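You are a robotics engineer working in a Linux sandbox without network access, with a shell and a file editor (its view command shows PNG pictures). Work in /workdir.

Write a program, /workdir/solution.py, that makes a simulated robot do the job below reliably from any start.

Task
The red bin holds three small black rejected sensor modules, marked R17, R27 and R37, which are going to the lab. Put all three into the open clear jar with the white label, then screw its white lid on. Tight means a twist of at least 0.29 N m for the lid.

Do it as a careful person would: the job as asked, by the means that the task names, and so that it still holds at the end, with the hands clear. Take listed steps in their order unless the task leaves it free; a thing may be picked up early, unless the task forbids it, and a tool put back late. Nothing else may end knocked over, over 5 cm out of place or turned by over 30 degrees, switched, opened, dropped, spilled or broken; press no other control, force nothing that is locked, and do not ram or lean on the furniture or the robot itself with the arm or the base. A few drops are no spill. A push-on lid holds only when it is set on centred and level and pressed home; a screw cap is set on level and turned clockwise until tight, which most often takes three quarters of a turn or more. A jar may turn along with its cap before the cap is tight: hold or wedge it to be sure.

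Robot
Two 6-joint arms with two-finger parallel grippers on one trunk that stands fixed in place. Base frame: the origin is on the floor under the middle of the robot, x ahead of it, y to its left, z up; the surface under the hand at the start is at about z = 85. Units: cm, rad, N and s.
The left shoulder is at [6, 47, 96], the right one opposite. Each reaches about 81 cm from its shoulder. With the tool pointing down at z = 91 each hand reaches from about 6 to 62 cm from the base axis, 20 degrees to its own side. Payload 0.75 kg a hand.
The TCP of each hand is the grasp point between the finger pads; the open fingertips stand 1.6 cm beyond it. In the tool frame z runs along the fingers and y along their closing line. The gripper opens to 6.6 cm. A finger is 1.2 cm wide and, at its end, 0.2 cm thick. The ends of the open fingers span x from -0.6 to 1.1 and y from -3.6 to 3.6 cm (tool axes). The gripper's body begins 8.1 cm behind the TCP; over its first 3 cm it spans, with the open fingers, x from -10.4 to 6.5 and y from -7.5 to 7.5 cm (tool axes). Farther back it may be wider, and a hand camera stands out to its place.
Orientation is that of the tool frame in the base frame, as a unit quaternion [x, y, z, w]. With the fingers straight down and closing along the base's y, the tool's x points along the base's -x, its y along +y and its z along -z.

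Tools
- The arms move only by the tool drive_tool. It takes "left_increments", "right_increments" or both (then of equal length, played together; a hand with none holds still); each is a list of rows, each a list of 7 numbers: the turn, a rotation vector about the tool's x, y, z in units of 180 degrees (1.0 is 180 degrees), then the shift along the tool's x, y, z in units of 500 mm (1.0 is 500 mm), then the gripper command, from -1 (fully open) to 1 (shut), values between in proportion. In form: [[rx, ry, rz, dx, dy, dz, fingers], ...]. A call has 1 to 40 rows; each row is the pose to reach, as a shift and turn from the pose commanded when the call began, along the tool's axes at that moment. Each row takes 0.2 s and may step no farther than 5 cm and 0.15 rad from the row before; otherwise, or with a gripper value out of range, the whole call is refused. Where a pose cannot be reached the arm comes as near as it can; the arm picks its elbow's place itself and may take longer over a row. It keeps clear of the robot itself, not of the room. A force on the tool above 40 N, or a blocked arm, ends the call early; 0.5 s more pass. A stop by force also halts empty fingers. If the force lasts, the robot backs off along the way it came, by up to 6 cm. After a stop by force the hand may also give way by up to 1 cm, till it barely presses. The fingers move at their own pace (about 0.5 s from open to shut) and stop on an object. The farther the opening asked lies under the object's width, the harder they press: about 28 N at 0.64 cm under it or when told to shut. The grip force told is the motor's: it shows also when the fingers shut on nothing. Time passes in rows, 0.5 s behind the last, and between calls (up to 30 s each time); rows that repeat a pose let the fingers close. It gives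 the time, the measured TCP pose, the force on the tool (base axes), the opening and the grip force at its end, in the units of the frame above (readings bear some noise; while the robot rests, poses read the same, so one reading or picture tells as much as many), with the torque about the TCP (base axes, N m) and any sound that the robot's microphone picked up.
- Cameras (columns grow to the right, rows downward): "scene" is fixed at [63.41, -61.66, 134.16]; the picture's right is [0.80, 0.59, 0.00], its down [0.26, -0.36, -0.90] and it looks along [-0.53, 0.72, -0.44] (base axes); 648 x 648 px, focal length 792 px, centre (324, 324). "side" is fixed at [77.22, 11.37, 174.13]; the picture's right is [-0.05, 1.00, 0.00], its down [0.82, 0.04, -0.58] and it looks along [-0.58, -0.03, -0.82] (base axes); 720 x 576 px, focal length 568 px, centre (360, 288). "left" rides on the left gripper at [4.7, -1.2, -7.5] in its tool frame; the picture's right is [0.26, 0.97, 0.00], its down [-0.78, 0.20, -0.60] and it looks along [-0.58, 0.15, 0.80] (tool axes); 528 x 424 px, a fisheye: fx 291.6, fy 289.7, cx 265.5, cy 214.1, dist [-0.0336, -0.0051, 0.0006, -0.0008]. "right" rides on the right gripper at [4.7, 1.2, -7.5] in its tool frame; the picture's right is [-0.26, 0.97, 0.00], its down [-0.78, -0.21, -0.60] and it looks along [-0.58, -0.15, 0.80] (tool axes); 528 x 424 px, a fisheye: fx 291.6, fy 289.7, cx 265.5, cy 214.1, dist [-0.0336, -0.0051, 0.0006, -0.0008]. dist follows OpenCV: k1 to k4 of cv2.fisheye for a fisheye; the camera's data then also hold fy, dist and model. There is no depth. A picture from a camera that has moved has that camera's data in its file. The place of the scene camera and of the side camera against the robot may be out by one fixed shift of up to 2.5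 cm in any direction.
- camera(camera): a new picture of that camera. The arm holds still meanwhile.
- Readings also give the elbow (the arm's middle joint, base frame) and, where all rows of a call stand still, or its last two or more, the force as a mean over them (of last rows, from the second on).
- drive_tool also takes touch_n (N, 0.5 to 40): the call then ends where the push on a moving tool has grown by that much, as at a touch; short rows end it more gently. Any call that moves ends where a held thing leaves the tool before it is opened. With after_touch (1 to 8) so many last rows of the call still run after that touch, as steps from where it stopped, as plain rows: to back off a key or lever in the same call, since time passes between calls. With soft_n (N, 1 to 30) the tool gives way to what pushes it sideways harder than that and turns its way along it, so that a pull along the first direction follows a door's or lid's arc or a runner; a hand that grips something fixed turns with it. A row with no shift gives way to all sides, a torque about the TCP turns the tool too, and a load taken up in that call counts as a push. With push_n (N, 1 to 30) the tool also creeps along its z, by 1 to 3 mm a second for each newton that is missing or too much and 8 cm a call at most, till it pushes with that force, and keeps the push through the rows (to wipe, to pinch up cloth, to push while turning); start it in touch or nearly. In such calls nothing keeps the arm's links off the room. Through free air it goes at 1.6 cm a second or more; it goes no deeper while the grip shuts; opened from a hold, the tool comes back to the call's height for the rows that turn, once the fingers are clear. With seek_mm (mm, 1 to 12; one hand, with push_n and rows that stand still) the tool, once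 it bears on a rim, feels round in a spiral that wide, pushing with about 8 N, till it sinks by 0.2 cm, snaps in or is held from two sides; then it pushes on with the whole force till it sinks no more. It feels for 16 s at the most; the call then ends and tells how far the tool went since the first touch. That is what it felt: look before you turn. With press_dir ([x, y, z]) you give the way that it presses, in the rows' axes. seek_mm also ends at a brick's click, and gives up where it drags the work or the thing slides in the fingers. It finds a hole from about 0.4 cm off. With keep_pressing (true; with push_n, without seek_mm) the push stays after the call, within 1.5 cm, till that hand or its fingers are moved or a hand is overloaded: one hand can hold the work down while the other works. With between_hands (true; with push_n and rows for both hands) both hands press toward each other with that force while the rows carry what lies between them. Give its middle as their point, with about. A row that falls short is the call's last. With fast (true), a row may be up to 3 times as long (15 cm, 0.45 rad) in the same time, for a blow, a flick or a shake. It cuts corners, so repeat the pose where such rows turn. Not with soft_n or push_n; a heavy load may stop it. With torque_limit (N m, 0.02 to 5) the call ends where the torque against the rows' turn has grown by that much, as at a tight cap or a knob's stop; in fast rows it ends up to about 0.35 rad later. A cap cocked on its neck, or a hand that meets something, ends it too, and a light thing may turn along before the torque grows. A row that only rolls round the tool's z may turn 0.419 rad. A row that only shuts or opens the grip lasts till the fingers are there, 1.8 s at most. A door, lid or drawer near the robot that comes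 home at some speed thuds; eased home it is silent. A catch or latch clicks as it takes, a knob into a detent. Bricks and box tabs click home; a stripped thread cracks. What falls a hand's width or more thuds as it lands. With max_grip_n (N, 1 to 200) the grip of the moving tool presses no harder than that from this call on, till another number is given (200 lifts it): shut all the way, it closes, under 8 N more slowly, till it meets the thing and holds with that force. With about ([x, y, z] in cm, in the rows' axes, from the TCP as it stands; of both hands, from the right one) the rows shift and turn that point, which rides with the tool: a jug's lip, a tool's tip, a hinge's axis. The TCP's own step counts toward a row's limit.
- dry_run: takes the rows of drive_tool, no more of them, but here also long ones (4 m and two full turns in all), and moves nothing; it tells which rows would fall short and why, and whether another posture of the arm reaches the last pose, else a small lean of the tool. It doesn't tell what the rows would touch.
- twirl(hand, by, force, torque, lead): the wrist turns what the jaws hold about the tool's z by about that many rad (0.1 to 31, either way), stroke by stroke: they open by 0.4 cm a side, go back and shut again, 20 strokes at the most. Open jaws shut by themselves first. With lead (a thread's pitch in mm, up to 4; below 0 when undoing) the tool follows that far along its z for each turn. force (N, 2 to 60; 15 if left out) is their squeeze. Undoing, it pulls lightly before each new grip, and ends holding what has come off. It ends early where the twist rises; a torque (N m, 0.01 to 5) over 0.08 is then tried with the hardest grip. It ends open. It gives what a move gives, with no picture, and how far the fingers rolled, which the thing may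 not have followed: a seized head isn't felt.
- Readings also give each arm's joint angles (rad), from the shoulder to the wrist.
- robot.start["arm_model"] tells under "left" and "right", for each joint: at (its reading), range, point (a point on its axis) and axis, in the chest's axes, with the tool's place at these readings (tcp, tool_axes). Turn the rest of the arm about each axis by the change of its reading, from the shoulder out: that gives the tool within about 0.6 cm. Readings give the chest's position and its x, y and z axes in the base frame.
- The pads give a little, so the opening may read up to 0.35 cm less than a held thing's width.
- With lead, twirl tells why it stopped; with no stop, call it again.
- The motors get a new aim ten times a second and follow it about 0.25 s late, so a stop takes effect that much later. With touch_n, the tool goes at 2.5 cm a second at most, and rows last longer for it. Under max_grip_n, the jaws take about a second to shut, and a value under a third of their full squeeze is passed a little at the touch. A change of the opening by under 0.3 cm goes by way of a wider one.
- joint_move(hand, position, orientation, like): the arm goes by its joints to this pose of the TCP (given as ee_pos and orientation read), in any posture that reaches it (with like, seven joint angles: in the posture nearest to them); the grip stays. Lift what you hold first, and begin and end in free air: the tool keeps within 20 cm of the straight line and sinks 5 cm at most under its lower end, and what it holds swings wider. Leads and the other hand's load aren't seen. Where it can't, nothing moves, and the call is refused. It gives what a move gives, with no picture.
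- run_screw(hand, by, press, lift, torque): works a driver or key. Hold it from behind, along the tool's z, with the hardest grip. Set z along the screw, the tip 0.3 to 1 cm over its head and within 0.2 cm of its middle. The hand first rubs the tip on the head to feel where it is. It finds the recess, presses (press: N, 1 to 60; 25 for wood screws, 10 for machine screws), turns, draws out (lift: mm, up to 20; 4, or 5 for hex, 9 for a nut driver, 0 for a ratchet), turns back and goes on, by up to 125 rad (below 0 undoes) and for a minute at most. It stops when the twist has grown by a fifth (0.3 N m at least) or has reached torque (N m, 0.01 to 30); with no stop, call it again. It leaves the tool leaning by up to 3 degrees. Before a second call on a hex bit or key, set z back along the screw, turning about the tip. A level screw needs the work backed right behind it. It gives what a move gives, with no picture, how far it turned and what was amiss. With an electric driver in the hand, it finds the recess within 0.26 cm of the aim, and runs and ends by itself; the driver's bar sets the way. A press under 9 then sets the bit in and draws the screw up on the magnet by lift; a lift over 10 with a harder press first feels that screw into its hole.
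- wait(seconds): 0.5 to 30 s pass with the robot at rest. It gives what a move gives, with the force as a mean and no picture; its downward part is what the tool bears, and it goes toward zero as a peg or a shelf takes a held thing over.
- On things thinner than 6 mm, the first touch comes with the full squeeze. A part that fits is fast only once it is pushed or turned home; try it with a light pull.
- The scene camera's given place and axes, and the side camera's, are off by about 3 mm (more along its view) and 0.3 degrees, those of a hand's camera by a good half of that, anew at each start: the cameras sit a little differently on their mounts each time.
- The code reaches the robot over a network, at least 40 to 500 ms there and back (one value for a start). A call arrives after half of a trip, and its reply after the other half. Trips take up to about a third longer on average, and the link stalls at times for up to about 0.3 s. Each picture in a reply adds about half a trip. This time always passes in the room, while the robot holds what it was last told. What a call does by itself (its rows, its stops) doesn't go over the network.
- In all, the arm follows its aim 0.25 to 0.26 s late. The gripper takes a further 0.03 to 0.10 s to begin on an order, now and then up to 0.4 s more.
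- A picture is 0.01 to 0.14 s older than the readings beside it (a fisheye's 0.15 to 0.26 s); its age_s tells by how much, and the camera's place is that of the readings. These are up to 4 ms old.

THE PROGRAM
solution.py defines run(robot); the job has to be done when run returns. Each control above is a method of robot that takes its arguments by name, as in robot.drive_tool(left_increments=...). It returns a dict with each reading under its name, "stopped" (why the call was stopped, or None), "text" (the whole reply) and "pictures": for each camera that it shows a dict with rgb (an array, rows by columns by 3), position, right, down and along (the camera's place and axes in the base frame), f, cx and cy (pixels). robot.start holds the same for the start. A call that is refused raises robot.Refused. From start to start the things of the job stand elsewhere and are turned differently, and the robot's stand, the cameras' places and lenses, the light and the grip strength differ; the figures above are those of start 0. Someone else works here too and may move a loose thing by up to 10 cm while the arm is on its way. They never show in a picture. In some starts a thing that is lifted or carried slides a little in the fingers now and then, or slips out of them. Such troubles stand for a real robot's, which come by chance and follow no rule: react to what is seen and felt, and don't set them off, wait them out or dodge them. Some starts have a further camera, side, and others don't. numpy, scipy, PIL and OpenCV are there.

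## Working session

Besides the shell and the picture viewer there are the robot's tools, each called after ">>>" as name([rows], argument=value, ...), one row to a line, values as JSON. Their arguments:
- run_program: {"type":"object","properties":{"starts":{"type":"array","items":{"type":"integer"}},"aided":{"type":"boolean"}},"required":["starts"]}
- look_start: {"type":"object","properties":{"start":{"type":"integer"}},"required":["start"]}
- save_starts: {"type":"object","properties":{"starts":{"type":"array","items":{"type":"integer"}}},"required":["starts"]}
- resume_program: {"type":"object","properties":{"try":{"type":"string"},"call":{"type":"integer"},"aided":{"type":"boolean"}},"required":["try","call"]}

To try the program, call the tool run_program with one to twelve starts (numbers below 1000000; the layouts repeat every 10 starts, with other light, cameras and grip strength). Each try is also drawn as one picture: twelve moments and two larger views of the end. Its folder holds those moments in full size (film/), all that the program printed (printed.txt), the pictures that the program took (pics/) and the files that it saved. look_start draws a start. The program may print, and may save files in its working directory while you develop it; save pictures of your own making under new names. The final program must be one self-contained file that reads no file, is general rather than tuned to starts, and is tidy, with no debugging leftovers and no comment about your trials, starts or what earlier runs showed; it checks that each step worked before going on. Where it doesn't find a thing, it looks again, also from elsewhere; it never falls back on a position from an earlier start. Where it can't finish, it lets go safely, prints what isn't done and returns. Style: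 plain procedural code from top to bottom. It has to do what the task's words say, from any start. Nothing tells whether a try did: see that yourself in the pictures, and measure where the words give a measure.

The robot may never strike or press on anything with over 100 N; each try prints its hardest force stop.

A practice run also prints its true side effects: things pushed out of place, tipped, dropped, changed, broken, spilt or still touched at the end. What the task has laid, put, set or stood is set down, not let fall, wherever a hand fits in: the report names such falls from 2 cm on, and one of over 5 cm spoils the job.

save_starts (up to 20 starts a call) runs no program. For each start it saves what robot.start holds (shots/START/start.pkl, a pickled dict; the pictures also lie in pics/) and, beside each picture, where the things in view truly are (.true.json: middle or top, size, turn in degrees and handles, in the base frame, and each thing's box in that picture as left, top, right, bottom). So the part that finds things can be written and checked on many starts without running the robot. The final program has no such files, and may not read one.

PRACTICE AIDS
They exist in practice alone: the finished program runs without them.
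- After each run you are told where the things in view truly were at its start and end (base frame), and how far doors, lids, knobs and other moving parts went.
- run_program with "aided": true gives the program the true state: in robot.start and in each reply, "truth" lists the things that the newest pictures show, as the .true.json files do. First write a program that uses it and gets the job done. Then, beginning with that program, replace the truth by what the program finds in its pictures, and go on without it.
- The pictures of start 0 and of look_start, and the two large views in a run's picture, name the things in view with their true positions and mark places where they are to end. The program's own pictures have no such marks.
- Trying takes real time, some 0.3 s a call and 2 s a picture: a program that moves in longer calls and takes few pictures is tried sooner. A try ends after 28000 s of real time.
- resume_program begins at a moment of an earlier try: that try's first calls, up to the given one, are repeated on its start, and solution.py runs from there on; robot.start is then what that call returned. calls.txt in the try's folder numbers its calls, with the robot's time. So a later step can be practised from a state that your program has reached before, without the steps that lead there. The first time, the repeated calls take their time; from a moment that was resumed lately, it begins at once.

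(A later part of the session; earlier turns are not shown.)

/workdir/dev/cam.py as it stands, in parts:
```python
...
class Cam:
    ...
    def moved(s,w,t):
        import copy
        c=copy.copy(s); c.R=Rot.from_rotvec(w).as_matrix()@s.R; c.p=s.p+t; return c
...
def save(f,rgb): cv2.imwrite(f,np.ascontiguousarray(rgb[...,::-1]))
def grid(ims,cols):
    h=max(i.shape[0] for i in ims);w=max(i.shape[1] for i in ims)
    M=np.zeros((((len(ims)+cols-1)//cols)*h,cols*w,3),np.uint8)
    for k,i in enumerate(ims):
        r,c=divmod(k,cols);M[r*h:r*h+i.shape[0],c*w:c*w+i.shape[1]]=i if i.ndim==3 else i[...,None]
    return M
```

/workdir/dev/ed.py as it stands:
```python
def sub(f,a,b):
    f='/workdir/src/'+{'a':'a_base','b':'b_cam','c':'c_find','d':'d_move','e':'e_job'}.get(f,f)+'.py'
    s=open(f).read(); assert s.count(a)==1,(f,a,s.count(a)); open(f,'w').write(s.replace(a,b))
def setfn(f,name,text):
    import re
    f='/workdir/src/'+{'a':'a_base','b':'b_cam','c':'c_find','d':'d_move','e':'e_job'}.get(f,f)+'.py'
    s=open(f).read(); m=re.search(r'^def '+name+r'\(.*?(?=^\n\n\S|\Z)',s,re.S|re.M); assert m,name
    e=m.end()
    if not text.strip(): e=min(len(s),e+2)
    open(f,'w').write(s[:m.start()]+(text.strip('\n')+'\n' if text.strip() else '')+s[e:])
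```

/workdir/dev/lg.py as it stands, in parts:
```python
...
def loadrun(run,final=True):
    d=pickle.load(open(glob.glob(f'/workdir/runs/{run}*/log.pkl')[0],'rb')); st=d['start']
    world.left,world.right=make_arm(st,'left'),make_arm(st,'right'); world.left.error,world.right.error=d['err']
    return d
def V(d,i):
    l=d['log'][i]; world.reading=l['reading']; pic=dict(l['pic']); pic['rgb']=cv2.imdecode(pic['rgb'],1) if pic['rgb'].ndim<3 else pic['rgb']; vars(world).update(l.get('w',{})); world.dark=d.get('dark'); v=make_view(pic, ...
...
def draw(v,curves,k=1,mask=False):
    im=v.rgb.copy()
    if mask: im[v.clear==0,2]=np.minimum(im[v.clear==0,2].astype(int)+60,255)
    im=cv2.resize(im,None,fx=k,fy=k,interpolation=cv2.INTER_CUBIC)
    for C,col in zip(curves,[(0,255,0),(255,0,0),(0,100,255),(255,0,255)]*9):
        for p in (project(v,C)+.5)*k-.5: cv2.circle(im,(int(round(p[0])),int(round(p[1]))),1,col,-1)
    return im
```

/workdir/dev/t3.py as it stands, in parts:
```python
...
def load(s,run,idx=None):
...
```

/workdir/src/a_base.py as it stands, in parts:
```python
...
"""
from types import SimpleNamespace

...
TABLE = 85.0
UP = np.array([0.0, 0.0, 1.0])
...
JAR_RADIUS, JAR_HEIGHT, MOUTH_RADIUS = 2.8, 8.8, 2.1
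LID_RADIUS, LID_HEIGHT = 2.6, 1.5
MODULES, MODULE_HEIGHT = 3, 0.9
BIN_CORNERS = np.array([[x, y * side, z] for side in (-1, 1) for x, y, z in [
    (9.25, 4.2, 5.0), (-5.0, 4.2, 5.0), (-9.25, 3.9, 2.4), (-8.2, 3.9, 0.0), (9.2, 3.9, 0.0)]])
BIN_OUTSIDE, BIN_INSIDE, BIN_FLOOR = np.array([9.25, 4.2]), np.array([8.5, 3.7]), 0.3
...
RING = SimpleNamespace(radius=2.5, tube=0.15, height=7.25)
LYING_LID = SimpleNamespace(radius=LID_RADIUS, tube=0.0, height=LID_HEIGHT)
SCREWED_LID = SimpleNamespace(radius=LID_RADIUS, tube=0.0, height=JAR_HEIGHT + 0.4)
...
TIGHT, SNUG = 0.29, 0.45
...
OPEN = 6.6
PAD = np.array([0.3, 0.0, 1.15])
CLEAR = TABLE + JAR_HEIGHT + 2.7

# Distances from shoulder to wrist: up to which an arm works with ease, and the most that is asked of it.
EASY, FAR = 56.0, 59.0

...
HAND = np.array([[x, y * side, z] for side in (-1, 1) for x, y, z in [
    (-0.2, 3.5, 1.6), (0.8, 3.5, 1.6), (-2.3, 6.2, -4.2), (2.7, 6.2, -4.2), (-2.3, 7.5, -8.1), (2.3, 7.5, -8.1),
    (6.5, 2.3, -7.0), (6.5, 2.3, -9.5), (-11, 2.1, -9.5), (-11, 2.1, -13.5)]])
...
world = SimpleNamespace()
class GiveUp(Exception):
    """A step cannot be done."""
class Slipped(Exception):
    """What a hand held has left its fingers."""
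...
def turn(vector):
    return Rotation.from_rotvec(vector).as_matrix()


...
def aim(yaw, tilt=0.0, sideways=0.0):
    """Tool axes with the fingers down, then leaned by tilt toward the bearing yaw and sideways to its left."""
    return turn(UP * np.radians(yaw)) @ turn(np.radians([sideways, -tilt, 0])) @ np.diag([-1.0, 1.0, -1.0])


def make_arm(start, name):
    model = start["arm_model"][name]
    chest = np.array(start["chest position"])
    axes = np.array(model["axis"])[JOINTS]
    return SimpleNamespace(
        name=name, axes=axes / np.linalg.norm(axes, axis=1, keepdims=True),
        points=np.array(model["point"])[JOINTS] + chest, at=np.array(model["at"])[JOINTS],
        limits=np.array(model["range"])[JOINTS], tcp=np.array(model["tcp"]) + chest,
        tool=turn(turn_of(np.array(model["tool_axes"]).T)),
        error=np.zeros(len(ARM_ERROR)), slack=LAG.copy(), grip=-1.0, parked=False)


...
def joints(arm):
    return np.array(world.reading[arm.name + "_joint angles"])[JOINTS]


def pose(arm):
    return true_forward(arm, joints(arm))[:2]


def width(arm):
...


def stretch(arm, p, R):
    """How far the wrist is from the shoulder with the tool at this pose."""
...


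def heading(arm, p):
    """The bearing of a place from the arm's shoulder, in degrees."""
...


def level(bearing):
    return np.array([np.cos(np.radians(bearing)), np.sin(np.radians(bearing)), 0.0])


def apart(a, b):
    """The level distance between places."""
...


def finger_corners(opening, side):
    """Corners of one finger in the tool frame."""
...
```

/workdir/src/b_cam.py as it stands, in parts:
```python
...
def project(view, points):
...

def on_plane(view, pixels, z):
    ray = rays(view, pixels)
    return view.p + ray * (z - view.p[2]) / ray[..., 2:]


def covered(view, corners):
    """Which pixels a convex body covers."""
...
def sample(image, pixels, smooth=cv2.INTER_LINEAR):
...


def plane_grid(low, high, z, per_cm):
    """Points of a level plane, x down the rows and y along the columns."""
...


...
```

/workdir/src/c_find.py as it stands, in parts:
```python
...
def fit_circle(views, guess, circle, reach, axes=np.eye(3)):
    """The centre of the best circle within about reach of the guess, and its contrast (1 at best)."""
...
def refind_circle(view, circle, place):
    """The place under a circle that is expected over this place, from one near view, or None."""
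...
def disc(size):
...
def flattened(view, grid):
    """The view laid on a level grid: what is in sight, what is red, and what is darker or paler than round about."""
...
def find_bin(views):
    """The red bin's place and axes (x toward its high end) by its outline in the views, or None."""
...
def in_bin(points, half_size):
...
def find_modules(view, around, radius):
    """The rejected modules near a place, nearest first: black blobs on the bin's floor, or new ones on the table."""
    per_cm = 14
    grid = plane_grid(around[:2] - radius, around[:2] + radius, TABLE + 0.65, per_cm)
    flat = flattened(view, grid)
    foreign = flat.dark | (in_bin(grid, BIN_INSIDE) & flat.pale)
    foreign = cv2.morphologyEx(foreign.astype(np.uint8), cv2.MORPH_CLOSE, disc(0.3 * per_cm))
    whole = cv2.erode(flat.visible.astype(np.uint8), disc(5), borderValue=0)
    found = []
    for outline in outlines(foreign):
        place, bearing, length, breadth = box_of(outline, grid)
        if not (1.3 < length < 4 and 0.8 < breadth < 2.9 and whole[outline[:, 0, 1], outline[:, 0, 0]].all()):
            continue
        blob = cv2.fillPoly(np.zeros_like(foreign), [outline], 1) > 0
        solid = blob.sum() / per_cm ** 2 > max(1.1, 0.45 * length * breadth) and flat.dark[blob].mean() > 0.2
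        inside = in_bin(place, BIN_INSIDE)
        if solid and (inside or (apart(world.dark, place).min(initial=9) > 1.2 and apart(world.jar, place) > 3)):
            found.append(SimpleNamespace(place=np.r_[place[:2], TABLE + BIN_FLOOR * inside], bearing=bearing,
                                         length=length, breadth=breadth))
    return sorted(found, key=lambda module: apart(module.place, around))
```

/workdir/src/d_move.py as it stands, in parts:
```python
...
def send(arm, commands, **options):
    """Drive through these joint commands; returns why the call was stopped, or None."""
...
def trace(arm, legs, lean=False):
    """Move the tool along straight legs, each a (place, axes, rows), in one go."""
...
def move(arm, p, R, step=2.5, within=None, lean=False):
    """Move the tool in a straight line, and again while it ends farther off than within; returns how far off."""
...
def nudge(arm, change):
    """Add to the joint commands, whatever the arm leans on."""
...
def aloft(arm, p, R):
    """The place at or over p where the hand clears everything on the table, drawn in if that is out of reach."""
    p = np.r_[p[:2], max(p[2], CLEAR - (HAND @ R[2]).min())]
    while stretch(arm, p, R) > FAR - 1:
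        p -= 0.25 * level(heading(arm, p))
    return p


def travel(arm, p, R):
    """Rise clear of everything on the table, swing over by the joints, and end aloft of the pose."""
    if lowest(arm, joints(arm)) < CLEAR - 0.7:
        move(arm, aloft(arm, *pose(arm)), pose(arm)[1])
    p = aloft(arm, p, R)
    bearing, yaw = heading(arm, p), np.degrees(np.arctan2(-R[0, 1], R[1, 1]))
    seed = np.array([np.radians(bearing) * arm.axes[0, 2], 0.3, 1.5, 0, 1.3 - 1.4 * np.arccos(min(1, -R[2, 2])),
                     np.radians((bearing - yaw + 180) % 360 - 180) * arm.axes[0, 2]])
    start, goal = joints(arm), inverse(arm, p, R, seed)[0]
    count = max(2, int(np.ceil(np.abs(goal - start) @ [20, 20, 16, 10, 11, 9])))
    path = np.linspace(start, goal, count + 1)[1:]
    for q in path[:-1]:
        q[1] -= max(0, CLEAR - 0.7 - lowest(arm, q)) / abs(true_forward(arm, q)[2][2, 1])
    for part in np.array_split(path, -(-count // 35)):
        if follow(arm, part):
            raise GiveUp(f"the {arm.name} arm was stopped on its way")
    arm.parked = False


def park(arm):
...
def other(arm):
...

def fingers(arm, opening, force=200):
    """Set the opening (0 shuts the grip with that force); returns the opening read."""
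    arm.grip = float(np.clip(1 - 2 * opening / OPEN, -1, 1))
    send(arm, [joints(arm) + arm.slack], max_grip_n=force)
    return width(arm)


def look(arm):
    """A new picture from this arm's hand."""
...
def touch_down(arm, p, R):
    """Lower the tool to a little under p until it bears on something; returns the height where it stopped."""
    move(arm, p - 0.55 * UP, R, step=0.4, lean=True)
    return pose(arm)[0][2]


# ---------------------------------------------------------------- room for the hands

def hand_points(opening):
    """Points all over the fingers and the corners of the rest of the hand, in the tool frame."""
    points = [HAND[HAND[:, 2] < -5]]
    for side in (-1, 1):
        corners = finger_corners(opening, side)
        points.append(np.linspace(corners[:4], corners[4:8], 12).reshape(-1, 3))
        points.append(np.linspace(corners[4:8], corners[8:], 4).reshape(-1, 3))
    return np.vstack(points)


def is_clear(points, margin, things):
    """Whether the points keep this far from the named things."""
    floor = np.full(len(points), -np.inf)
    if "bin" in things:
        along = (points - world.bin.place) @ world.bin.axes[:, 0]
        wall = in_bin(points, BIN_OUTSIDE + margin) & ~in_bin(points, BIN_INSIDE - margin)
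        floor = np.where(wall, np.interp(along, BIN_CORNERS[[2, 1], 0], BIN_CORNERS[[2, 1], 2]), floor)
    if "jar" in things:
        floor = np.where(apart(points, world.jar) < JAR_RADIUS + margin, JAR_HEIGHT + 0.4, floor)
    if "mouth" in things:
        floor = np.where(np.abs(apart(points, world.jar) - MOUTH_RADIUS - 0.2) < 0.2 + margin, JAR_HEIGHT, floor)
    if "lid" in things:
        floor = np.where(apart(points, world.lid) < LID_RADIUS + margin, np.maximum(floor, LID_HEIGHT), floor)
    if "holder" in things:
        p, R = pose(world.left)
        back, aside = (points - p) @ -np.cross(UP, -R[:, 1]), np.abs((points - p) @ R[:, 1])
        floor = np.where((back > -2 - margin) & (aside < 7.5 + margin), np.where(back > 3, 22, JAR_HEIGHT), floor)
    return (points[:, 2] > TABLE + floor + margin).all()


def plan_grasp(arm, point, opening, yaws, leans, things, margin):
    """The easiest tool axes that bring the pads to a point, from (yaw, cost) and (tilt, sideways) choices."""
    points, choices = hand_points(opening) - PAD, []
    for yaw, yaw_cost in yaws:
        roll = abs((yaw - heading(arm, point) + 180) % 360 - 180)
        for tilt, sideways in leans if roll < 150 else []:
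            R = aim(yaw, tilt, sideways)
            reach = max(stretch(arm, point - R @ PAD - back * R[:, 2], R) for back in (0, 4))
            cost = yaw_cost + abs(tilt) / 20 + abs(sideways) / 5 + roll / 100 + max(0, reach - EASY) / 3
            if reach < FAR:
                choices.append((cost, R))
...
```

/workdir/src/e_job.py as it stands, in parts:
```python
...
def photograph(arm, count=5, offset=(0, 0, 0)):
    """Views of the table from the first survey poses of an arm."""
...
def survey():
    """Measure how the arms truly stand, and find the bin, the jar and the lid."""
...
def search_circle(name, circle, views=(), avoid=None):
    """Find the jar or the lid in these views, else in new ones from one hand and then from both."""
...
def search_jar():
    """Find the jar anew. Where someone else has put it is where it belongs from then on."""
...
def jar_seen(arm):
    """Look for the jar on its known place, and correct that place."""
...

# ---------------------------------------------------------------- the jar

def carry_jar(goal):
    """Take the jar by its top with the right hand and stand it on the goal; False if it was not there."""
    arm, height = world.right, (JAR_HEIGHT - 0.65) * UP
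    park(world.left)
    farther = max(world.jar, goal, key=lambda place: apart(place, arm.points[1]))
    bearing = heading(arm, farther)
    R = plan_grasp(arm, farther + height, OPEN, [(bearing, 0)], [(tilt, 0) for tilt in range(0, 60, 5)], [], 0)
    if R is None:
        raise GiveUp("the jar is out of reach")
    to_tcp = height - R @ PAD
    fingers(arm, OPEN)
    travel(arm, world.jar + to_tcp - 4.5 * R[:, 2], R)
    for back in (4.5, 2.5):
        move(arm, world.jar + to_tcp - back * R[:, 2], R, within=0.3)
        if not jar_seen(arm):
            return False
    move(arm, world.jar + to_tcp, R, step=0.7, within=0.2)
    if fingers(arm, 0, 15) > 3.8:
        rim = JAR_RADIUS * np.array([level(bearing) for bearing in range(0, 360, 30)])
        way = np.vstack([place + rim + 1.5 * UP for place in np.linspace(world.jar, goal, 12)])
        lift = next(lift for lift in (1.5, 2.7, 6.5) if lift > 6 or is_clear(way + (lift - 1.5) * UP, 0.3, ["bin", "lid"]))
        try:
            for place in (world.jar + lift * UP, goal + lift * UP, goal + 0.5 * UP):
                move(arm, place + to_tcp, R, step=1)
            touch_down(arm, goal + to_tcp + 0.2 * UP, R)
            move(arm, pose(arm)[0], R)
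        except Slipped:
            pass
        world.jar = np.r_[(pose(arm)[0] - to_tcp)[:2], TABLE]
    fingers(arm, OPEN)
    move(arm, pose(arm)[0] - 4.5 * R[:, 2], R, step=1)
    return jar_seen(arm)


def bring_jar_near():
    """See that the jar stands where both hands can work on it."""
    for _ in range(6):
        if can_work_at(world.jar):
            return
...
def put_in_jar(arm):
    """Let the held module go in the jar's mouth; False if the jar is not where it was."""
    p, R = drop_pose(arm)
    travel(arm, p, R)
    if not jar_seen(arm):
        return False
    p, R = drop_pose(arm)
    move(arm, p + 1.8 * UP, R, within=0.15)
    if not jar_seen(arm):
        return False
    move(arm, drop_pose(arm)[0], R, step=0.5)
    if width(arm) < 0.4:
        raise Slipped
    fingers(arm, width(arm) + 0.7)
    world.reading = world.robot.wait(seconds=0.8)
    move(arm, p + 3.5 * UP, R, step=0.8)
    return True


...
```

```bash
cd /workdir && grep -A1 -E "view (18|19) " runs/020_start6/trace.txt | cut -c1-140; grep -A1 "view 13 " runs/021_start7/trace.txt| cut -c1-140; grep -A1 "view 16 " runs/021_start9/trace.txt| cut -c1-140; cd dev; cat > v2.py <<'E'
from lg import *
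ims=[]
for a in sys.argv[1:]:
    run,i=a.split(':'); d=loadrun(run); v=V(d,int(i)); im=draw(v,[],1,True); cv2.putText(im,a,(5,20),0,.6,(255,255,0),2); ims.append(im)
save('m1.png',grid(ims,min(3,len(ims))))
E
python v2.py 020_start6:17 020_start6:18 020_start6:19 021_start7:13 021_start9:16 021_start1:21
```

```text
 208.8    view 18 left
 208.8    find_modules <> [42.48 14.66 85.3 ] 6 = [] 
--
 217.1     view 19 left
 217.1    look_down = <>
 180.2    view 13 left
 180.2    find_modules <> [42.83 17.02 85.3 ] 6 = [<[42.86 17.04 85.3 ] 177.80>] 
 224.8    view 16 left
 224.8    find_modules <> [45.35  9.69 85.3 ] 6 = [<[45.32  9.69 85.3 ] 0.00>] 
```

View /workdir/dev/m1.png

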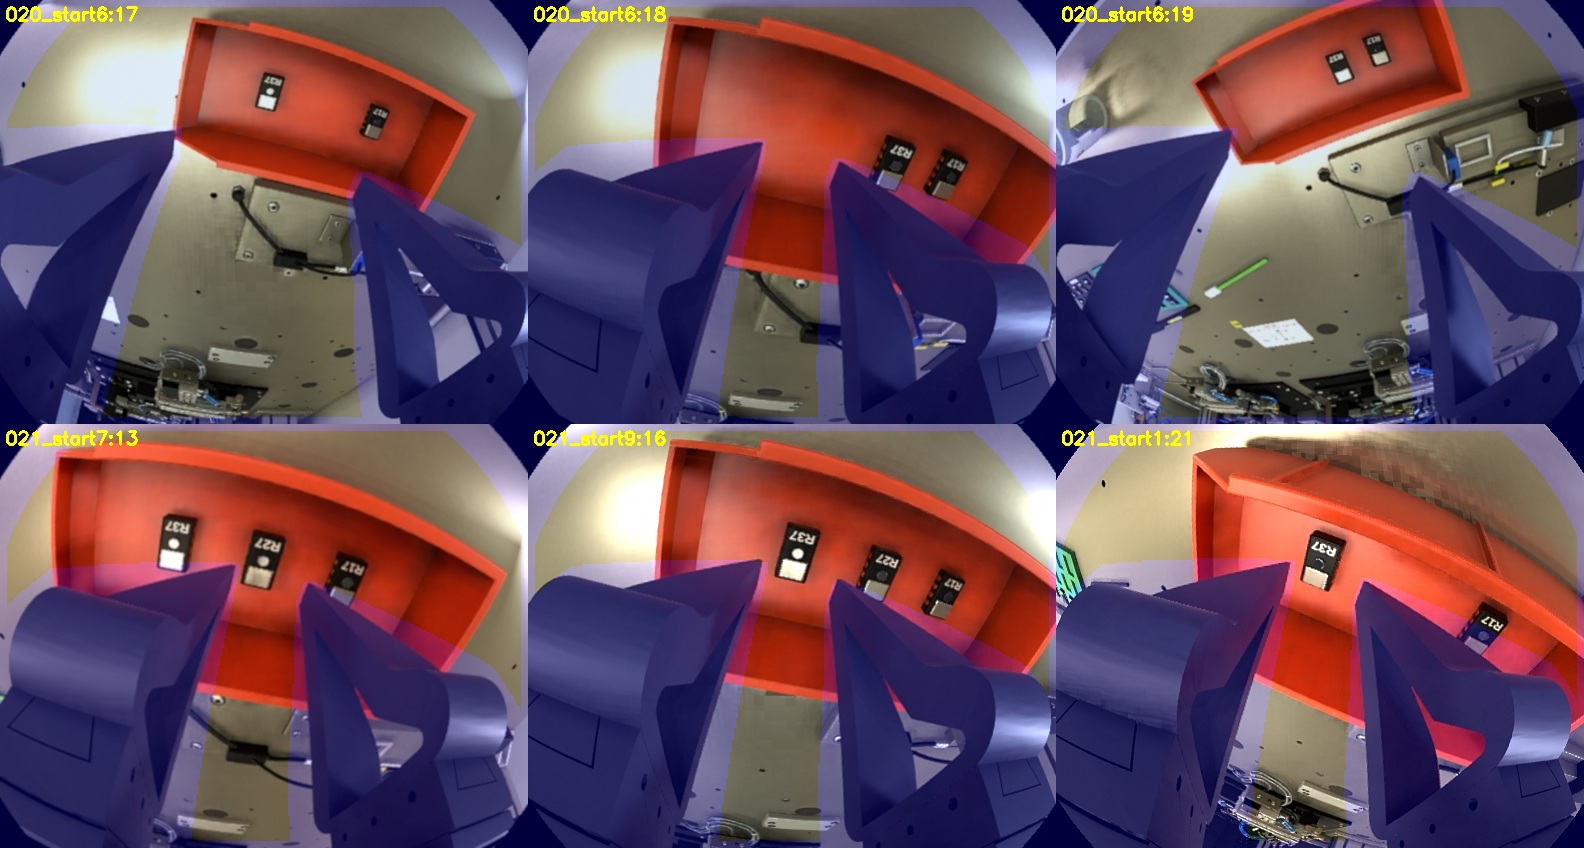

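```bash
cd /workdir/dev && python - <<'E'
from ed import *
sub('a',"EASY, FAR = 56.0, 59.0","EASY, FAR = 56.0, 59.8")
sub('a',"MODULES, MODULE_HEIGHT = 3, 0.9","MODULES, MODULE_HEIGHT = 3, 0.9\nROUND = np.array([[np.cos(angle), np.sin(angle), 0] for angle in np.arange(12) * np.pi / 6])")
sub('a',"PAD = np.array([0.3, 0.0, 1.15])","PAD = np.array([0.3, 0.0, 1.15])\nCAMERA = np.array([4.7, 0.0, -7.5])")
sub('a','''def level(bearing):''','''def yaw_of(R):
    return np.degrees(np.arctan2(-R[0, 1], R[1, 1]))


def wrapped(degrees):
    return (degrees + 180) % 360 - 180


def level(bearing):''')
setfn('b','on_plane','')
sub('d',"while stretch(arm, p, R) > FAR - 1:","while stretch(arm, p, R) > FAR - 0.5:")
sub('d',"    bearing, yaw = heading(arm, p), np.degrees(np.arctan2(-R[0, 1], R[1, 1]))\n","    bearing = heading(arm, p)\n")
sub('d',"np.radians((bearing - yaw + 180) % 360 - 180) * arm","np.radians(wrapped(bearing - yaw_of(R))) * arm")
sub('c','''    whole = cv2.erode(flat.visible.astype(np.uint8), disc(5), borderValue=0)
''','''    jar = world.jar + (JAR_RADIUS + 0.2) * np.vstack([ROUND, ROUND + 3 * UP])
    behind_jar = sample(covered(view, jar).astype(np.uint8), project(view, grid), cv2.INTER_NEAREST) > 0
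    whole = cv2.erode((flat.visible & ~behind_jar).astype(np.uint8), disc(5), borderValue=0)
''')
sub('c',"(inside or (apart(world.dark, place).min(initial=9) > 1.2 and apart(world.jar, place) > 3))","(inside or apart(world.dark, place).min(initial=9) > 1.2)")
s=open('/workdir/src/d_move.py').read()
s=s[:s.index('def hand_points')]+'''def hand_points(opening):
    """Points all over the fingers and along the outer edges of the rest of the hand, in the tool frame."""
    points = [HAND[HAND[:, 2] < -5] * [1, part, 1] for part in (1, 0.6, 0.2)]
    for side in (-1, 1):
        corners = finger_corners(opening, side)
        points.append(np.linspace(corners[:4], corners[4:8], 12).reshape(-1, 3))
        points.append(np.linspace(corners[4:8], corners[8:], 4).reshape(-1, 3))
    return np.vstack(points)


def is_clear(points, margin, bin_=None, jar=None, lid=None, held_jar=None, modules=()):
    """Whether the points keep this far from the bin ("inside" or "outside" it) and from the things at these places."""
    tops = []
    if bin_:
        wall = np.interp((points - world.bin.place) @ world.bin.axes[:, 0], *BIN_CORNERS[[2, 1]].T[[0, 2]])
        tops.append((~in_bin(points, BIN_INSIDE - margin) if bin_ == "inside" else
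                     in_bin(points, BIN_OUTSIDE + margin), wall))
    if jar is not None:
        tops.append((apart(points, jar) < JAR_RADIUS + margin, JAR_HEIGHT + 0.4))
    if lid is not None:
        tops.append((apart(points, lid) < LID_RADIUS + margin, LID_HEIGHT))
    if held_jar is not None:
        p, R, inward = hold_pose(held_jar)
        back, aside = (p - points) @ inward, np.abs((points - p) @ R[:, 1])
        tops.append(((back > -2 - margin) & (aside < 7.5 + margin), np.where(back > 3, 22, JAR_HEIGHT)))
    for module in modules:
        off = np.abs((points - module.place) @ turn(UP * np.radians(module.bearing))[:, :2])
        tops.append(((off < np.array([module.length, module.breadth]) / 2 + margin).all(1), BIN_FLOOR + MODULE_HEIGHT))
    return not any((over & (points[:, 2] < TABLE + top + margin)).any() for over, top in tops)


def plan_grasp(arm, point, opening, yaws, leans, margin=0.0, **things):
    """The easiest way to bring the pads to a point, from (yaw, cost) and (tilt, sideways) choices, or None."""
    points, choices = hand_points(opening) - PAD, []
    leaned = np.array([aim(0, *lean) for lean in leans])
    for yaw, yaw_cost in yaws:
        roll = abs(wrapped(yaw - heading(arm, point)))
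        for R, (tilt, sideways) in zip(turn(UP * np.radians(yaw)) @ leaned, leans if roll < 150 else []):
            reach = stretch(arm, point - R @ PAD, R)
            cost = yaw_cost + abs(tilt) / 20 + abs(sideways) / 4 + roll / 100 + max(0, reach - EASY) / 3
            if reach < FAR:
                choices.append((cost, R))
    side = "inside" if in_bin(point, BIN_INSIDE) else "outside"
    for cost, R in sorted(choices, key=lambda choice: choice[0]):
        placed = point + points @ R.T
        if placed[points[:, 2] < -3, 2].min() > TABLE + 1 and is_clear(placed, margin, side, **things):
            return SimpleNamespace(arm=arm, point=point, opening=opening, R=R, cost=cost)
    return None


def plan_module_grasp(module, others, arms):
    """The best grasp of a module: across its breadth if there is room, else off its middle or along its length."""
    middle, off = module.place + MODULE_HEIGHT / 2 * UP, 0.24 * module.length * level(module.bearing)
    ways = [(0, middle, 0, module.breadth), (1.5, middle + off, 0, module.breadth),
            (1.5, middle - off, 0, module.breadth), (2, middle, 90, module.length)]
    leans = [(tilt, sideways) for tilt in range(-32, 45, 4) for sideways in range(-12, 13, 3)]
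    best = None
    for margin, risk in ((0.2, 0), (-0.2, 3), (-0.7, 6)):
        for (extra, point, across, size), arm in product(ways, arms):
            if best and best.cost <= risk + extra:
                continue
            yaws = [(module.bearing + across + flip + skew, risk + extra + abs(skew) / 10)
                    for flip in (0, 180) for skew in (0, -12, 12, -24, 24)]
            plan = plan_grasp(arm, point, size + 1.2, yaws, leans, margin, jar=world.jar, lid=world.lid, modules=others)
            if plan and (not best or plan.cost < best.cost):
                best = plan
    return best


def plan_lid_grasp(jar):
    """The grasp of the lid from straight above while the left hand holds the jar on this place, or None."""
    yaws = [(yaw, abs(wrapped(yaw - heading(world.left, jar))) / 60) for yaw in range(-180, 180, 15)]
    return plan_grasp(world.right, world.lid + 0.7 * UP, OPEN, yaws, [(0, 0)], 0.5, jar=jar, held_jar=jar)


def hold_pose(jar):
    """Where the left hand holds a jar on this place from the side, and the level way it comes in along."""
    bearing = heading(world.left, jar)
    return jar + 5.4 * UP - 0.2 * level(bearing), aim(bearing, 76), level(bearing)


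def can_work_at(jar, margin=0.0):
    """Whether both hands reach a jar on this place with ease, with room to hold it and to take the lid."""
    p, R, inward = hold_pose(jar)
    hand = p + hand_points(OPEN) @ R.T
    return (30 < stretch(world.right, jar + 13 * UP, aim(0)) < EASY - margin
            and 30 < stretch(world.left, jar + 12 * UP, aim(heading(world.left, jar), 50)) < EASY - margin
            and is_clear(np.vstack([hand - back * inward for back in (0, 3, 6, 8)]), 0.8 + margin, "outside",
                         lid=world.lid)
            and all(plan_lid_grasp(jar + margin * way) for way in ROUND[::3]))


def work_place():
    """The nearest free place where the jar can be worked on."""
    spots = plane_grid(world.jar[:2] - 24, world.jar[:2] + 24, TABLE, 1).reshape(-1, 3)
    for spot in sorted(spots[spots[:, 0] > world.front], key=lambda spot: apart(spot, world.jar)):
        if (is_clear(spot + JAR_RADIUS * ROUND, 2.5, "outside", lid=world.lid)
                and (apart(world.dark, spot) < JAR_RADIUS + 1).sum() < 25 and can_work_at(spot, 0.7)):
            return spot
    raise GiveUp("there is no place for the jar that both hands reach")
'''
open('/workdir/src/d_move.py','w').write(s)
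sub('a',"from types import","from itertools import product\nfrom types import")
E
cat > t4.py <<'E'
from lg import *
st=pickle.load(open('/workdir/shots/9/start.pkl','rb')); world.reading=st
world.left,world.right=make_arm(st,'left'),make_arm(st,'right'); world.dark=np.zeros((0,3))
LAY=[((43.5,-12),(35,-29),(41.2,3)),((43.8,-17.2),(45,-29),(50.6,3)),((36.8,-18.1),(40,-29),(43,9.3)),((40.2,-7.2),(45,-24),(48,10.7)),((47.5,-14.4),(45,-24),(48,11.9)),((45.7,-14.4),(40,-24),(43,6.3)),((34.6,-5.5),(40,-19),(43,17.7)),((32.9,-9.1),(40,-19),(43,16.8)),((37.7,-12.8),(45,-24),(48,13.6)),((34.4,-3.6),(40,-19),(45.6,13))]
def ang(R): return '(%.0f,%.0f,%.0f)'%(yaw_of(R),np.degrees(np.arccos(min(1,-R[2,2]))),np.degrees(np.arcsin(R[2,1]))) if R is not None else None
def setlay(i):
    j,l,b=LAY[i]; world.jar=np.r_[j,85.];world.lid=np.r_[l,85.];world.bin=SimpleNamespace(place=np.r_[b,85.],axes=turn(UP*np.pi/2)); world.front=b[0]-12.5
def mod(p,b=0): return SimpleNamespace(place=np.array(p),bearing=b,length=2.5,breadth=1.45)
def pl(P): return None if P is None else f"{P.arm.name[0]}{ang(P.R)}c{P.cost:.1f}s{stretch(P.arm,P.point-P.R@PAD,P.R):.1f}o{P.opening:.1f}"
if __name__=='__main__':
  for i,(j,l,b) in enumerate(LAY):
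    setlay(i); t=time.time(); ok=can_work_at(world.jar); w=world.jar if ok else work_place(); print(i,ok,w[:2],round(apart(w,world.jar),1),end=' '); world.jar=w
    for dy in(-3.4,.6,4.6): print(pl(plan_module_grasp(mod([b[0]-dy*.025,b[1]+dy,85.3]),[],[world.left,world.right])),end=' ')
    print(round(time.time()-t,1))
  rng=np.random.default_rng(0)
  for i in (0,1,4,6):
    setlay(i); world.jar=work_place(); C=[]; t=time.time()
    for k in range(30):
        b=rng.uniform(0,180); ex=1.3*abs(level(b))+.75*abs(level(b+90)); p=world.bin.place+rng.uniform(-1,1,3)*(np.array([3.7,8.2,0])-ex)+[0,0,.3]
        P=plan_module_grasp(mod(p,b),[],[world.left,world.right]); C.append(P.cost if P else 99)
    print(i,np.sort(C).round(0).astype(int),(time.time()-t)/30)
E
python t4.py
```

```text
0 False [ 32.5 -16. ] 11.7 Traceback (most recent call last):
  File "/workdir/dev/t4.py", line 13, in <module>
    for dy in(-3.4,.6,4.6): print(pl(plan_module_grasp(mod([b[0]-dy*.025,b[1]+dy,85.3]),[],[world.left,world.right])),end=' ')
                                     ~~~~~~~~~~~~~~~~~^^^^^^^^^^^^^^^^^^^^^^^^^^^^^^^^^^^^^^^^^^^^^^^^^^^^^^^^^^^^^^
  File "<string>", line 953, in plan_module_grasp
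AttributeError: 'list' object has no attribute 'bearing'
```

```bash
cd /workdir/dev && python - <<'E'
from ed import *
sub('a',"grip=-1.0, parked=False)","grip=-1.0, parked=False, taken_at=None)")
setfn('d','fingers','''
def fingers(arm, opening, force=200):
    """Set the opening (0 shuts the grip with that force); returns the opening read."""
    arm.grip, arm.taken_at = float(np.clip(1 - 2 * opening / OPEN, -1, 1)), None
    send(arm, [joints(arm) + arm.slack], max_grip_n=force)
    return width(arm)
''')
sub('d','''    return pose(arm)[0][2]

''','''    return pose(arm)[0][2]


def put_back(arm):
    """Set what the hand holds down where it was taken from."""
    p, R = arm.taken_at
    travel(arm, p - 9 * R[:, 2], R)
    move(arm, p - 1.2 * R[:, 2], R, step=1.5, within=0.3)
    touch_down(arm, p, R)
    fingers(arm, width(arm) + 1.2)
    move(arm, p - 6 * R[:, 2], R, step=1)

''')
setfn('e','look_down','''
def look_down(arm, place, yaw, distance):
    """A view of a place from above, with the hand leaning no more than its reach asks for."""
    park(other(arm))
    fingers(arm, OPEN)
    bearing = heading(arm, place)
    for tilt in range(0, 50, 5):
        R = aim(bearing, tilt) @ turn(UP * np.radians(bearing - yaw))
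        p = place - R @ (CAMERA + distance * np.array([-0.12, 0, 1]))
        if stretch(arm, p, R) < EASY + 1.5:
            break
    travel(arm, p, R)
    return look(arm)


def watch_jar():
    """Look for the jar on its known place with the right hand, from that hand's side."""
    bearing = heading(world.right, world.jar)
    travel(world.right, world.jar - 9 * level(bearing) + 17 * UP, aim(bearing, 5))
    return jar_seen(world.right)
''')
s=open('/workdir/src/e_job.py').read()
s=s[:s.index('# ---------------------------------------------------------------- the jar')]+'''# ---------------------------------------------------------------- the jar

def carry_jar(goal):
    """Take the jar by its top with the right hand and stand it on the goal; False if it is not seen there."""
    arm, height = world.right, (JAR_HEIGHT - 0.65) * UP
    farther = max(world.jar, goal, key=lambda place: apart(place, arm.points[1]))
    plan = plan_grasp(arm, farther + height, OPEN, [(heading(arm, farther), 0)], [(t, 0) for t in range(0, 60, 5)])
    if plan is None:
        raise GiveUp("the jar is out of reach")
    R, to_tcp = plan.R, height - plan.R @ PAD
    park(world.left)
    fingers(arm, OPEN)
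    travel(arm, world.jar + to_tcp - 4.5 * R[:, 2], R)
    for back in (4.5, 2.5):
        move(arm, world.jar + to_tcp - back * R[:, 2], R, within=0.3)
        if not jar_seen(arm):
            return False
    move(arm, world.jar + to_tcp, R, step=0.7, within=0.2)
    if fingers(arm, 0, 15) > 3.8:
        arm.taken_at = pose(arm)
        way = np.vstack([place + JAR_RADIUS * ROUND for place in np.linspace(world.jar, goal, 12)])
        lift = next(lift for lift in (1.2, 2.5, 4, 6) if is_clear(way + (lift - 0.7) * UP, 0.3, "outside", lid=world.lid))
        try:
            for place in (world.jar + lift * UP, goal + lift * UP, goal + 0.5 * UP):
                move(arm, place + to_tcp, R, step=1)
            touch_down(arm, goal + to_tcp + 0.2 * UP, R)
            move(arm, pose(arm)[0], R)
        except Slipped:
            print("The jar slipped from the fingers.")
        world.jar = np.r_[(pose(arm)[0] - to_tcp)[:2], TABLE]
    fingers(arm, OPEN)
    move(arm, pose(arm)[0] - 4.5 * R[:, 2], R, step=1)
    return jar_seen(arm)


def bring_jar_near():
    """See that the jar stands where both hands can work on it."""
    for _ in range(6):
        if can_work_at(world.jar):
            return
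        if not carry_jar(work_place()):
            search_jar()
    raise GiveUp("the jar could not be brought within reach of both hands")


def put_jar_back():
    """See that the jar stands on its own place again."""
    if not watch_jar():
        search_jar()
    for _ in range(5):
        gap = apart(world.jar, world.home)
        if gap < 2.5:
            return
        if not carry_jar(world.home + (world.jar - world.home) / gap):
            search_jar()
    raise GiveUp("the jar could not be carried there")


def hold_jar():
    """Grip the standing jar from the side with the left hand; False if it was not there."""
    arm = world.left
    park(world.right)
    fingers(arm, OPEN)
    p, R, inward = hold_pose(world.jar)
    travel(arm, p - 8 * inward, R)
    if not watch_jar():
        return False
    p, R, inward = hold_pose(world.jar)
    move(arm, p - 8 * inward, R, step=1.5)
    there = jar_seen(world.right)
    if there:
        move(arm, p - 4.8 * inward, R, within=0.15)
        there = jar_seen(arm)
    if there:
        p, R, inward = hold_pose(world.jar)
        move(arm, p, R, step=0.7)
        there = fingers(arm, 0) > 4.6
    if there:
        move(arm, pose(arm)[0] - 0.15 * UP, R)
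        world.holding = True
    else:
        release_jar()
    return there


def release_jar():
    arm = world.left
    fingers(arm, OPEN)
    p, R = pose(arm)
    move(arm, p - 7 * level(yaw_of(R)) + 0.3 * UP, R, step=0.8)
    world.holding = False
    park(arm)


# ---------------------------------------------------------------- the modules

def modules_in_bin():
    """Look into the bin with the nearer hand, and follow the bin if it has been moved."""
    for _ in range(3):
        arm = min(world.left, world.right, key=lambda arm: apart(world.bin.place, arm.points[1]))
        across = yaw_of(world.bin.axes) + 90
        yaw = min(across, across + 180, key=lambda yaw: abs(wrapped(yaw - heading(arm, world.bin.place))))
        view = look_down(arm, world.bin.place, yaw, 24)
        flat = flattened(view, world.bin.place + plane_grid(-BIN_INSIDE, BIN_INSIDE, 2.5, 4) @ world.bin.axes.T)
        if flat.red.sum() > 0.9 * flat.visible.sum():
            return [module for module in find_modules(view, world.bin.place, 12) if in_bin(module.place, BIN_INSIDE)]
        world.bin = find_bin(photograph(world.right, 4) + photograph(world.left, 4)) or world.bin
    raise GiveUp("the red bin was lost from sight")


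def stray_modules():
    """Search the table for a module that has fallen or been moved, and that two views agree on."""
    sightings = []
    for arm in (world.left, world.right):
        for view in photograph(arm, 4):
            seen = find_modules(view, (world.bin.place + world.jar) / 2, 30)
            for module in seen:
                if any(apart(module.place, earlier.place) < 0.7 for earlier in sightings):
                    return [module]
            sightings += seen
    return []


def pick_module(module, plan):
    """Take a module from the bin's floor or the table; False if it is not in the fingers afterwards."""
    arm, R = plan.arm, plan.R
    to_tcp = plan.point - module.place - R @ PAD
    tips = np.vstack([finger_corners(plan.opening, side)[:4] for side in (-1, 1)])
    park(other(arm))
    fingers(arm, plan.opening + 1.6)
    travel(arm, module.place + to_tcp - 10 * R[:, 2], R)
    for near, slack in ((False, 1.5), (True, 0.8)):
        if near:
            move(arm, module.place + to_tcp - 4.5 * R[:, 2], R, step=1.5, within=0.25)
        seen = find_modules(look(arm), module.place, 6)
        if not seen or apart(seen[0].place, module.place) > slack:
            return False
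        module = seen[0]
    fingers(arm, plan.opening)
    p = np.r_[(module.place + to_tcp)[:2], module.place[2] - (tips @ R[2]).min()]
    move(arm, p - 1.4 * R[:, 2], R, step=1, within=0.12)
    floor = touch_down(arm, p, R)
    if floor < p[2] + 0.55:
        # Fingers that lean sideways stay on the floor, so that the upper one does not pass over the module.
        if abs(R[2, 1]) < 0.08:
            move(arm, np.r_[p[:2], floor + 0.1], R)
        if 0.5 < fingers(arm, 0, 14) < 3:
            arm.taken_at = p, R
        else:
            fingers(arm, plan.opening)
    move(arm, p + 0.5 * UP - 6 * R[:, 2], R, step=1)
    return arm.taken_at is not None


def drop_pose(arm):
    """The lowest pose in which the fingers, a little opened, bring a module into the jar's mouth."""
    for tilt in range(0, 70, 5):
        R = aim(heading(arm, world.jar), tilt)
        if stretch(arm, world.jar + 12 * UP - R @ PAD, R) < EASY:
            break
    points = (hand_points(width(arm) + 0.7) - PAD) @ R.T
    over_rim = np.abs(apart(points, 0) - MOUTH_RADIUS - 0.2) < 0.5
    return world.jar + (JAR_HEIGHT + 0.3 - points[over_rim, 2].min(initial=0.7)) * UP - R @ PAD, R


def put_in_jar(arm):
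    """Let the held module go in the jar's mouth; False if the jar is not where it was."""
    travel(arm, *drop_pose(arm))
    if not jar_seen(arm):
        return False
    p, R = drop_pose(arm)
    move(arm, p + 1.8 * UP, R, within=0.15)
    if not jar_seen(arm):
        return False
    move(arm, *drop_pose(arm), step=0.5)
    fingers(arm, width(arm) + 0.7)
    world.reading = world.robot.wait(seconds=0.8)
    move(arm, p + 3.5 * UP, R, step=0.8)
    return True


def fell_in(arm):
    """Whether the jar still stands under the hand with no module beside it."""
    fingers(arm, OPEN)
    view = look(arm)
    beside = [module for module in find_modules(view, world.jar, 9) if not in_bin(module.place, BIN_INSIDE)]
    return not beside and refind_circle(view, RING, world.jar) is not None


def fill_jar():
    """Put the modules into the jar one by one, till the bin is empty and all are accounted for."""
    sure, doubtful, missed = 0, 0, []
    for _ in range(5 * MODULES):
        bring_jar_near()
        seen = modules_in_bin() or (stray_modules() if sure < MODULES else [])
        if not seen:
            break
        plans = [(module, plan_module_grasp(module, [m for m in seen if m is not module])) for module in seen]
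        plans = [(module, plan) for module, plan in plans if plan]
        if not plans:
            raise GiveUp("a module lies where no hand can take it")
        module, plan = min(plans, key=lambda both: both[1].cost + 4 * sum(apart(both[0].place, m) < 1 for m in missed))
        try:
            if not pick_module(module, plan):
                missed.append(module.place)
            elif not put_in_jar(plan.arm):
                put_back(plan.arm)
                search_jar()
            elif fell_in(plan.arm):
                sure += 1
            else:
                doubtful += 1
                search_jar()
        except Slipped:
            print("A module slipped from the fingers.")
            p, R = pose(plan.arm)
            doubtful += apart(p + R @ PAD, world.jar) < JAR_RADIUS
            fingers(plan.arm, plan.opening)
    if sure < MODULES and (seen or sure + doubtful < MODULES):
        raise GiveUp(f"only {sure} of the {MODULES} modules went in")


# ---------------------------------------------------------------- the lid

def pick_lid():
    """Take the lid with the fingers straight down; the tool-frame place of its open side, or None."""
    arm, plan = world.right, plan_lid_grasp(world.jar)
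    if plan is None:
        return None
    R = plan.R
    to_tcp = 1.6 * UP - R @ [0.2, 0, 0]
    fingers(arm, OPEN)
    travel(arm, world.lid, R)
    for near in (False, True):
        if near:
            move(arm, world.lid + to_tcp + 2.3 * UP, R, within=0.2)
        place = refind_circle(look(arm), LYING_LID, world.lid)
        if place is None:
            return None
        world.lid = place
    move(arm, world.lid + to_tcp + 1.8 * UP, R, within=0.12)
    table = touch_down(arm, world.lid + to_tcp, R) - 1.6
    if table > TABLE + 0.7:
        return None
    move(arm, np.r_[(world.lid + to_tcp)[:2], table + 1.8], R, within=0.12)
    if fingers(arm, 0) < 4.6:
        fingers(arm, OPEN)
        return None
    p, _ = arm.taken_at = pose(arm)
    move(arm, p + 1.2 * UP, R, step=0.6)
    return np.array([0.2, 0, p[2] - table])


def seat_lid(mouth):
    """Set the held lid over the neck. It goes on tilted, which centres it, and is then levelled and pressed home."""
    arm, bearing = world.right, heading(world.left, world.jar)
    R = aim(bearing)
    low_side = -R[:, 1]
    tilted = turn(np.cross(UP, low_side) * np.radians(12)) @ R

    def lid_at(aside, height, axes):
        return world.jar + (JAR_HEIGHT + height) * UP + aside * low_side - axes @ mouth, axes

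    travel(arm, lid_at(0, 2, R)[0] + 3.5 * level(bearing), R)
    for _ in range(3):
        move(arm, lid_at(0, 2, R)[0] + 3.5 * level(bearing), R, within=0.25)
        view, (p, axes) = look(arm), pose(arm)
        top = p + axes @ (mouth - [0, 0, LID_HEIGHT])
        centre, contrast = fit_circle([view], top, LYING_LID, 0.8, axes)
        centre = view.p + (centre - view.p) * ((top - view.p) @ axes[:, 2]) / ((centre - view.p) @ axes[:, 2])
        mouth = np.r_[((centre - p) @ axes)[:2], mouth[2]]
        if contrast < 0.25 or not jar_seen(arm):
            return False
        move(arm, *lid_at(0.7, 0.9, R), within=0.12)
        rim = touch_down(arm, *lid_at(0.7, 0, R))
        move(arm, *lid_at(0.7, 0.9, R), step=0.5)
        sunk = rim - lid_at(0, 0, R)[0][2]
        move(arm, *lid_at(0.6, 0.8 + sunk, tilted), within=0.1)
        trace(arm, [(*lid_at(0.6, sunk - 0.5, tilted), 7), (*lid_at(-0.9, sunk - 0.55, tilted), 10),
                    (*lid_at(-0.6, sunk - 0.7, R), 12), (*lid_at(-0.1, sunk - 1.2, R), 4)], lean=True)
        if pose(arm)[0][2] < rim - 0.45:
            move(arm, pose(arm)[0] - 0.4 * UP, R, lean=True)
            arm.taken_at = None
            return True
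        move(arm, pose(arm)[0] + 1.5 * UP, R, step=0.5)
    return False


def regrip_lid():
    """Let go of the lid on the jar, turn the hand back and take the lid again."""
    arm, R = world.right, aim(heading(world.left, world.jar) + 35)
    to_tcp = (JAR_HEIGHT + 0.95) * UP - R @ [0.2, 0, 0]
    fingers(arm, OPEN)
    for _ in range(2):
        move(arm, world.jar + to_tcp, R, within=0.15)
        if not jar_seen(arm):
            raise GiveUp("the lid came off the jar")
    if fingers(arm, 0) < 4.6:
        raise GiveUp("the lid could not be gripped again")
    move(arm, pose(arm)[0] - 0.1 * UP, R, lean=True)


def twist():
    """The clockwise twist that the right wrist reads."""
    return world.reading["right_ft_torque"][2]


def screw_lid():
    """Turn the seated lid clockwise in short strokes; returns the twist reached beyond the wrist's own friction."""
    step, idle, turned, firm_steps, reached = np.radians(7), [], 0.0, 0, 0.0
    for stroke in range(10):
        if stroke:
            regrip_lid()
        for _ in range(10 if stroke else 5):
            turned += nudge(world.right, np.r_[np.zeros(5), step])[5]
            if turned < np.pi / 2:
                idle.append(twist())
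            now = twist() - np.median(idle)
            reached, firm_steps = max(reached, now), (firm_steps + 1) * (now > TIGHT)
            if now > SNUG or firm_steps > 3:
                if turned < 0.7 * np.pi:
                    raise GiveUp("the lid binds on the thread")
                return reached
    raise GiveUp("the lid does not get tight")


def close_jar():
    """Hold the jar, fetch the lid, set it on and screw it tight; returns the twist reached."""
    for _ in range(6):
        bring_jar_near()
        if not hold_jar():
            search_jar()
            continue
        try:
            mouth = pick_lid()
            if mouth is not None:
                if seat_lid(mouth):
                    break
                put_back(world.right)
        except Slipped:
            print("The lid slipped from the fingers.")
            fingers(world.right, OPEN)
        park(world.right)
        release_jar()
        world.lid = search_circle("lid", LYING_LID, avoid=world.jar)
    else:
        raise GiveUp("the lid could not be set on the jar")
    world.jar_mark, world.lid = SCREWED_LID, None
    reached = screw_lid()
    let_go()
    return reached


# ---------------------------------------------------------------- the job

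def let_go():
    """Free both hands without letting anything fall."""
    for arm in (world.right, world.left):
        if arm.taken_at:
            put_back(arm)
        elif arm is world.left and world.holding:
            release_jar()
        elif arm.grip > 0.99:
            fingers(arm, OPEN)
            move(arm, pose(arm)[0] + 3.5 * UP, pose(arm)[1], step=0.8)


def run(robot):
    world.robot, world.reading = robot, robot.start
    world.left, world.right = make_arm(robot.start, "left"), make_arm(robot.start, "right")
    world.jar_mark, world.holding = RING, False
    troubles = (GiveUp, Slipped, robot.Refused)
    to_do = "putting the modules into the jar and screwing its lid on"
    try:
        survey()
        fill_jar()
        to_do = "screwing the lid on"
        reached = close_jar()
        to_do = "standing the jar back on its place"
        put_jar_back()
        print(f"Done: the {MODULES} modules are in the jar, and its lid was tightened to {reached:.2f} N m.")
    except troubles as reason:
        print(f"Not done: {to_do} ({reason}).")
    try:
        let_go()
        park(world.left)
        park(world.right)
    except troubles as reason:
        print(f"Not done: taking the hands clear ({reason}).")
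'''
open('/workdir/src/e_job.py','w').write(s)
sub('d',"def plan_module_grasp(module, others, arms):","def plan_module_grasp(module, others):")
sub('d',"product(ways, arms)","product(ways, (world.left, world.right))")
sub('d','            raise Slipped\n    return stop','            raise Slipped(f"the {arm.name} hand lost its hold")\n    return stop')
sub('d','        raise Slipped\n    return make_view','        raise Slipped(f"the {arm.name} hand lost its hold")\n    return make_view')
E
sed -i 's/,\[\],\[world.left,world.right\])/,[])/' t4.py; python t4.py
```

```text
0 False [ 32.5 -16. ] 11.7 r(-0,16,0)c1.4s56.2o2.6 l(-0,4,0)c0.8s56.2o2.6 l(-0,0,0)c0.5s54.1o2.6 0.3
1 False [ 40.8 -12.2] 5.8 r(1,18,9)c4.6s59.3o2.6 l(-0,16,0)c2.3s59.3o2.6 l(-0,8,0)c1.6s58.5o2.6 1.1
2 False [ 34.8 -15.1] 3.6 l(-0,4,0)c0.7s55.6o2.6 l(-0,0,0)c0.5s53.7o2.6 l(-0,0,0)c0.4s51.0o2.6 0.2
3 False [39.2 -9.2] 2.2 l(-0,12,0)c1.0s55.9o2.6 l(-0,0,0)c0.5s56.4o2.6 l(-0,0,0)c0.4s53.9o2.6 0.2
4 False [ 41.5 -11.4] 6.7 l(-0,8,0)c0.9s56.1o2.6 l(-0,0,0)c0.4s55.6o2.6 l(-0,0,0)c0.4s53.2o2.6 0.2
5 False [ 34.7 -14.4] 11.0 l(-0,12,0)c1.1s56.1o2.6 l(-0,0,0)c0.5s55.8o2.6 l(-0,0,0)c0.4s52.9o2.6 0.3
6 True [34.6 -5.5] 0.0 l(-0,0,0)c0.4s50.8o2.6 l(-0,0,0)c0.4s48.3o2.6 l(-0,0,0)c0.3s45.9o2.6 0.2
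7 True [32.9 -9.1] 0.0 l(-0,0,0)c0.4s51.4o2.6 l(-0,0,0)c0.4s48.8o2.6 l(-0,0,0)c0.3s46.4o2.6 0.2
8 True [ 37.7 -12.8] 0.0 l(-0,4,0)c0.6s56.1o2.6 l(-0,0,0)c0.4s54.6o2.6 l(-0,0,0)c0.3s52.2o2.6 0.2
9 False [33.4 -4.6] 1.4 l(-0,0,0)c0.4s55.8o2.6 l(-0,0,0)c0.4s53.1o2.6 l(-0,0,0)c0.4s50.6o2.6 0.2
0 [ 1  1  1  1  2  3  3  3  3  3  4  4  4  4  4  4  4  4  5  5  5  5  6  6  7  7  9 10 11 13] 1.2957925160725912
1 [ 3  5  5  5  5  6  6  6  6  7  7  7  7  7  8  8  9  9  9  9  9  9  9 10 11 11 11 12 12 99] 1.4872782866160075
4 [ 0  1  1  1  2  2  2  2  2  2  2  3  3  3  3  3  4  4  5  5  5  6  6  6  7  7  8  9  9 12] 1.259349536895752
6 [0 1 1 1 1 1 2 2 2 2 2 2 3 3 3 3 4 4 5 5 5 6 6 6 6 7 7 7 9 9] 1.3837506691614787
```

```bash
cd /workdir/dev && ./mk
```

```text
(no output)
```

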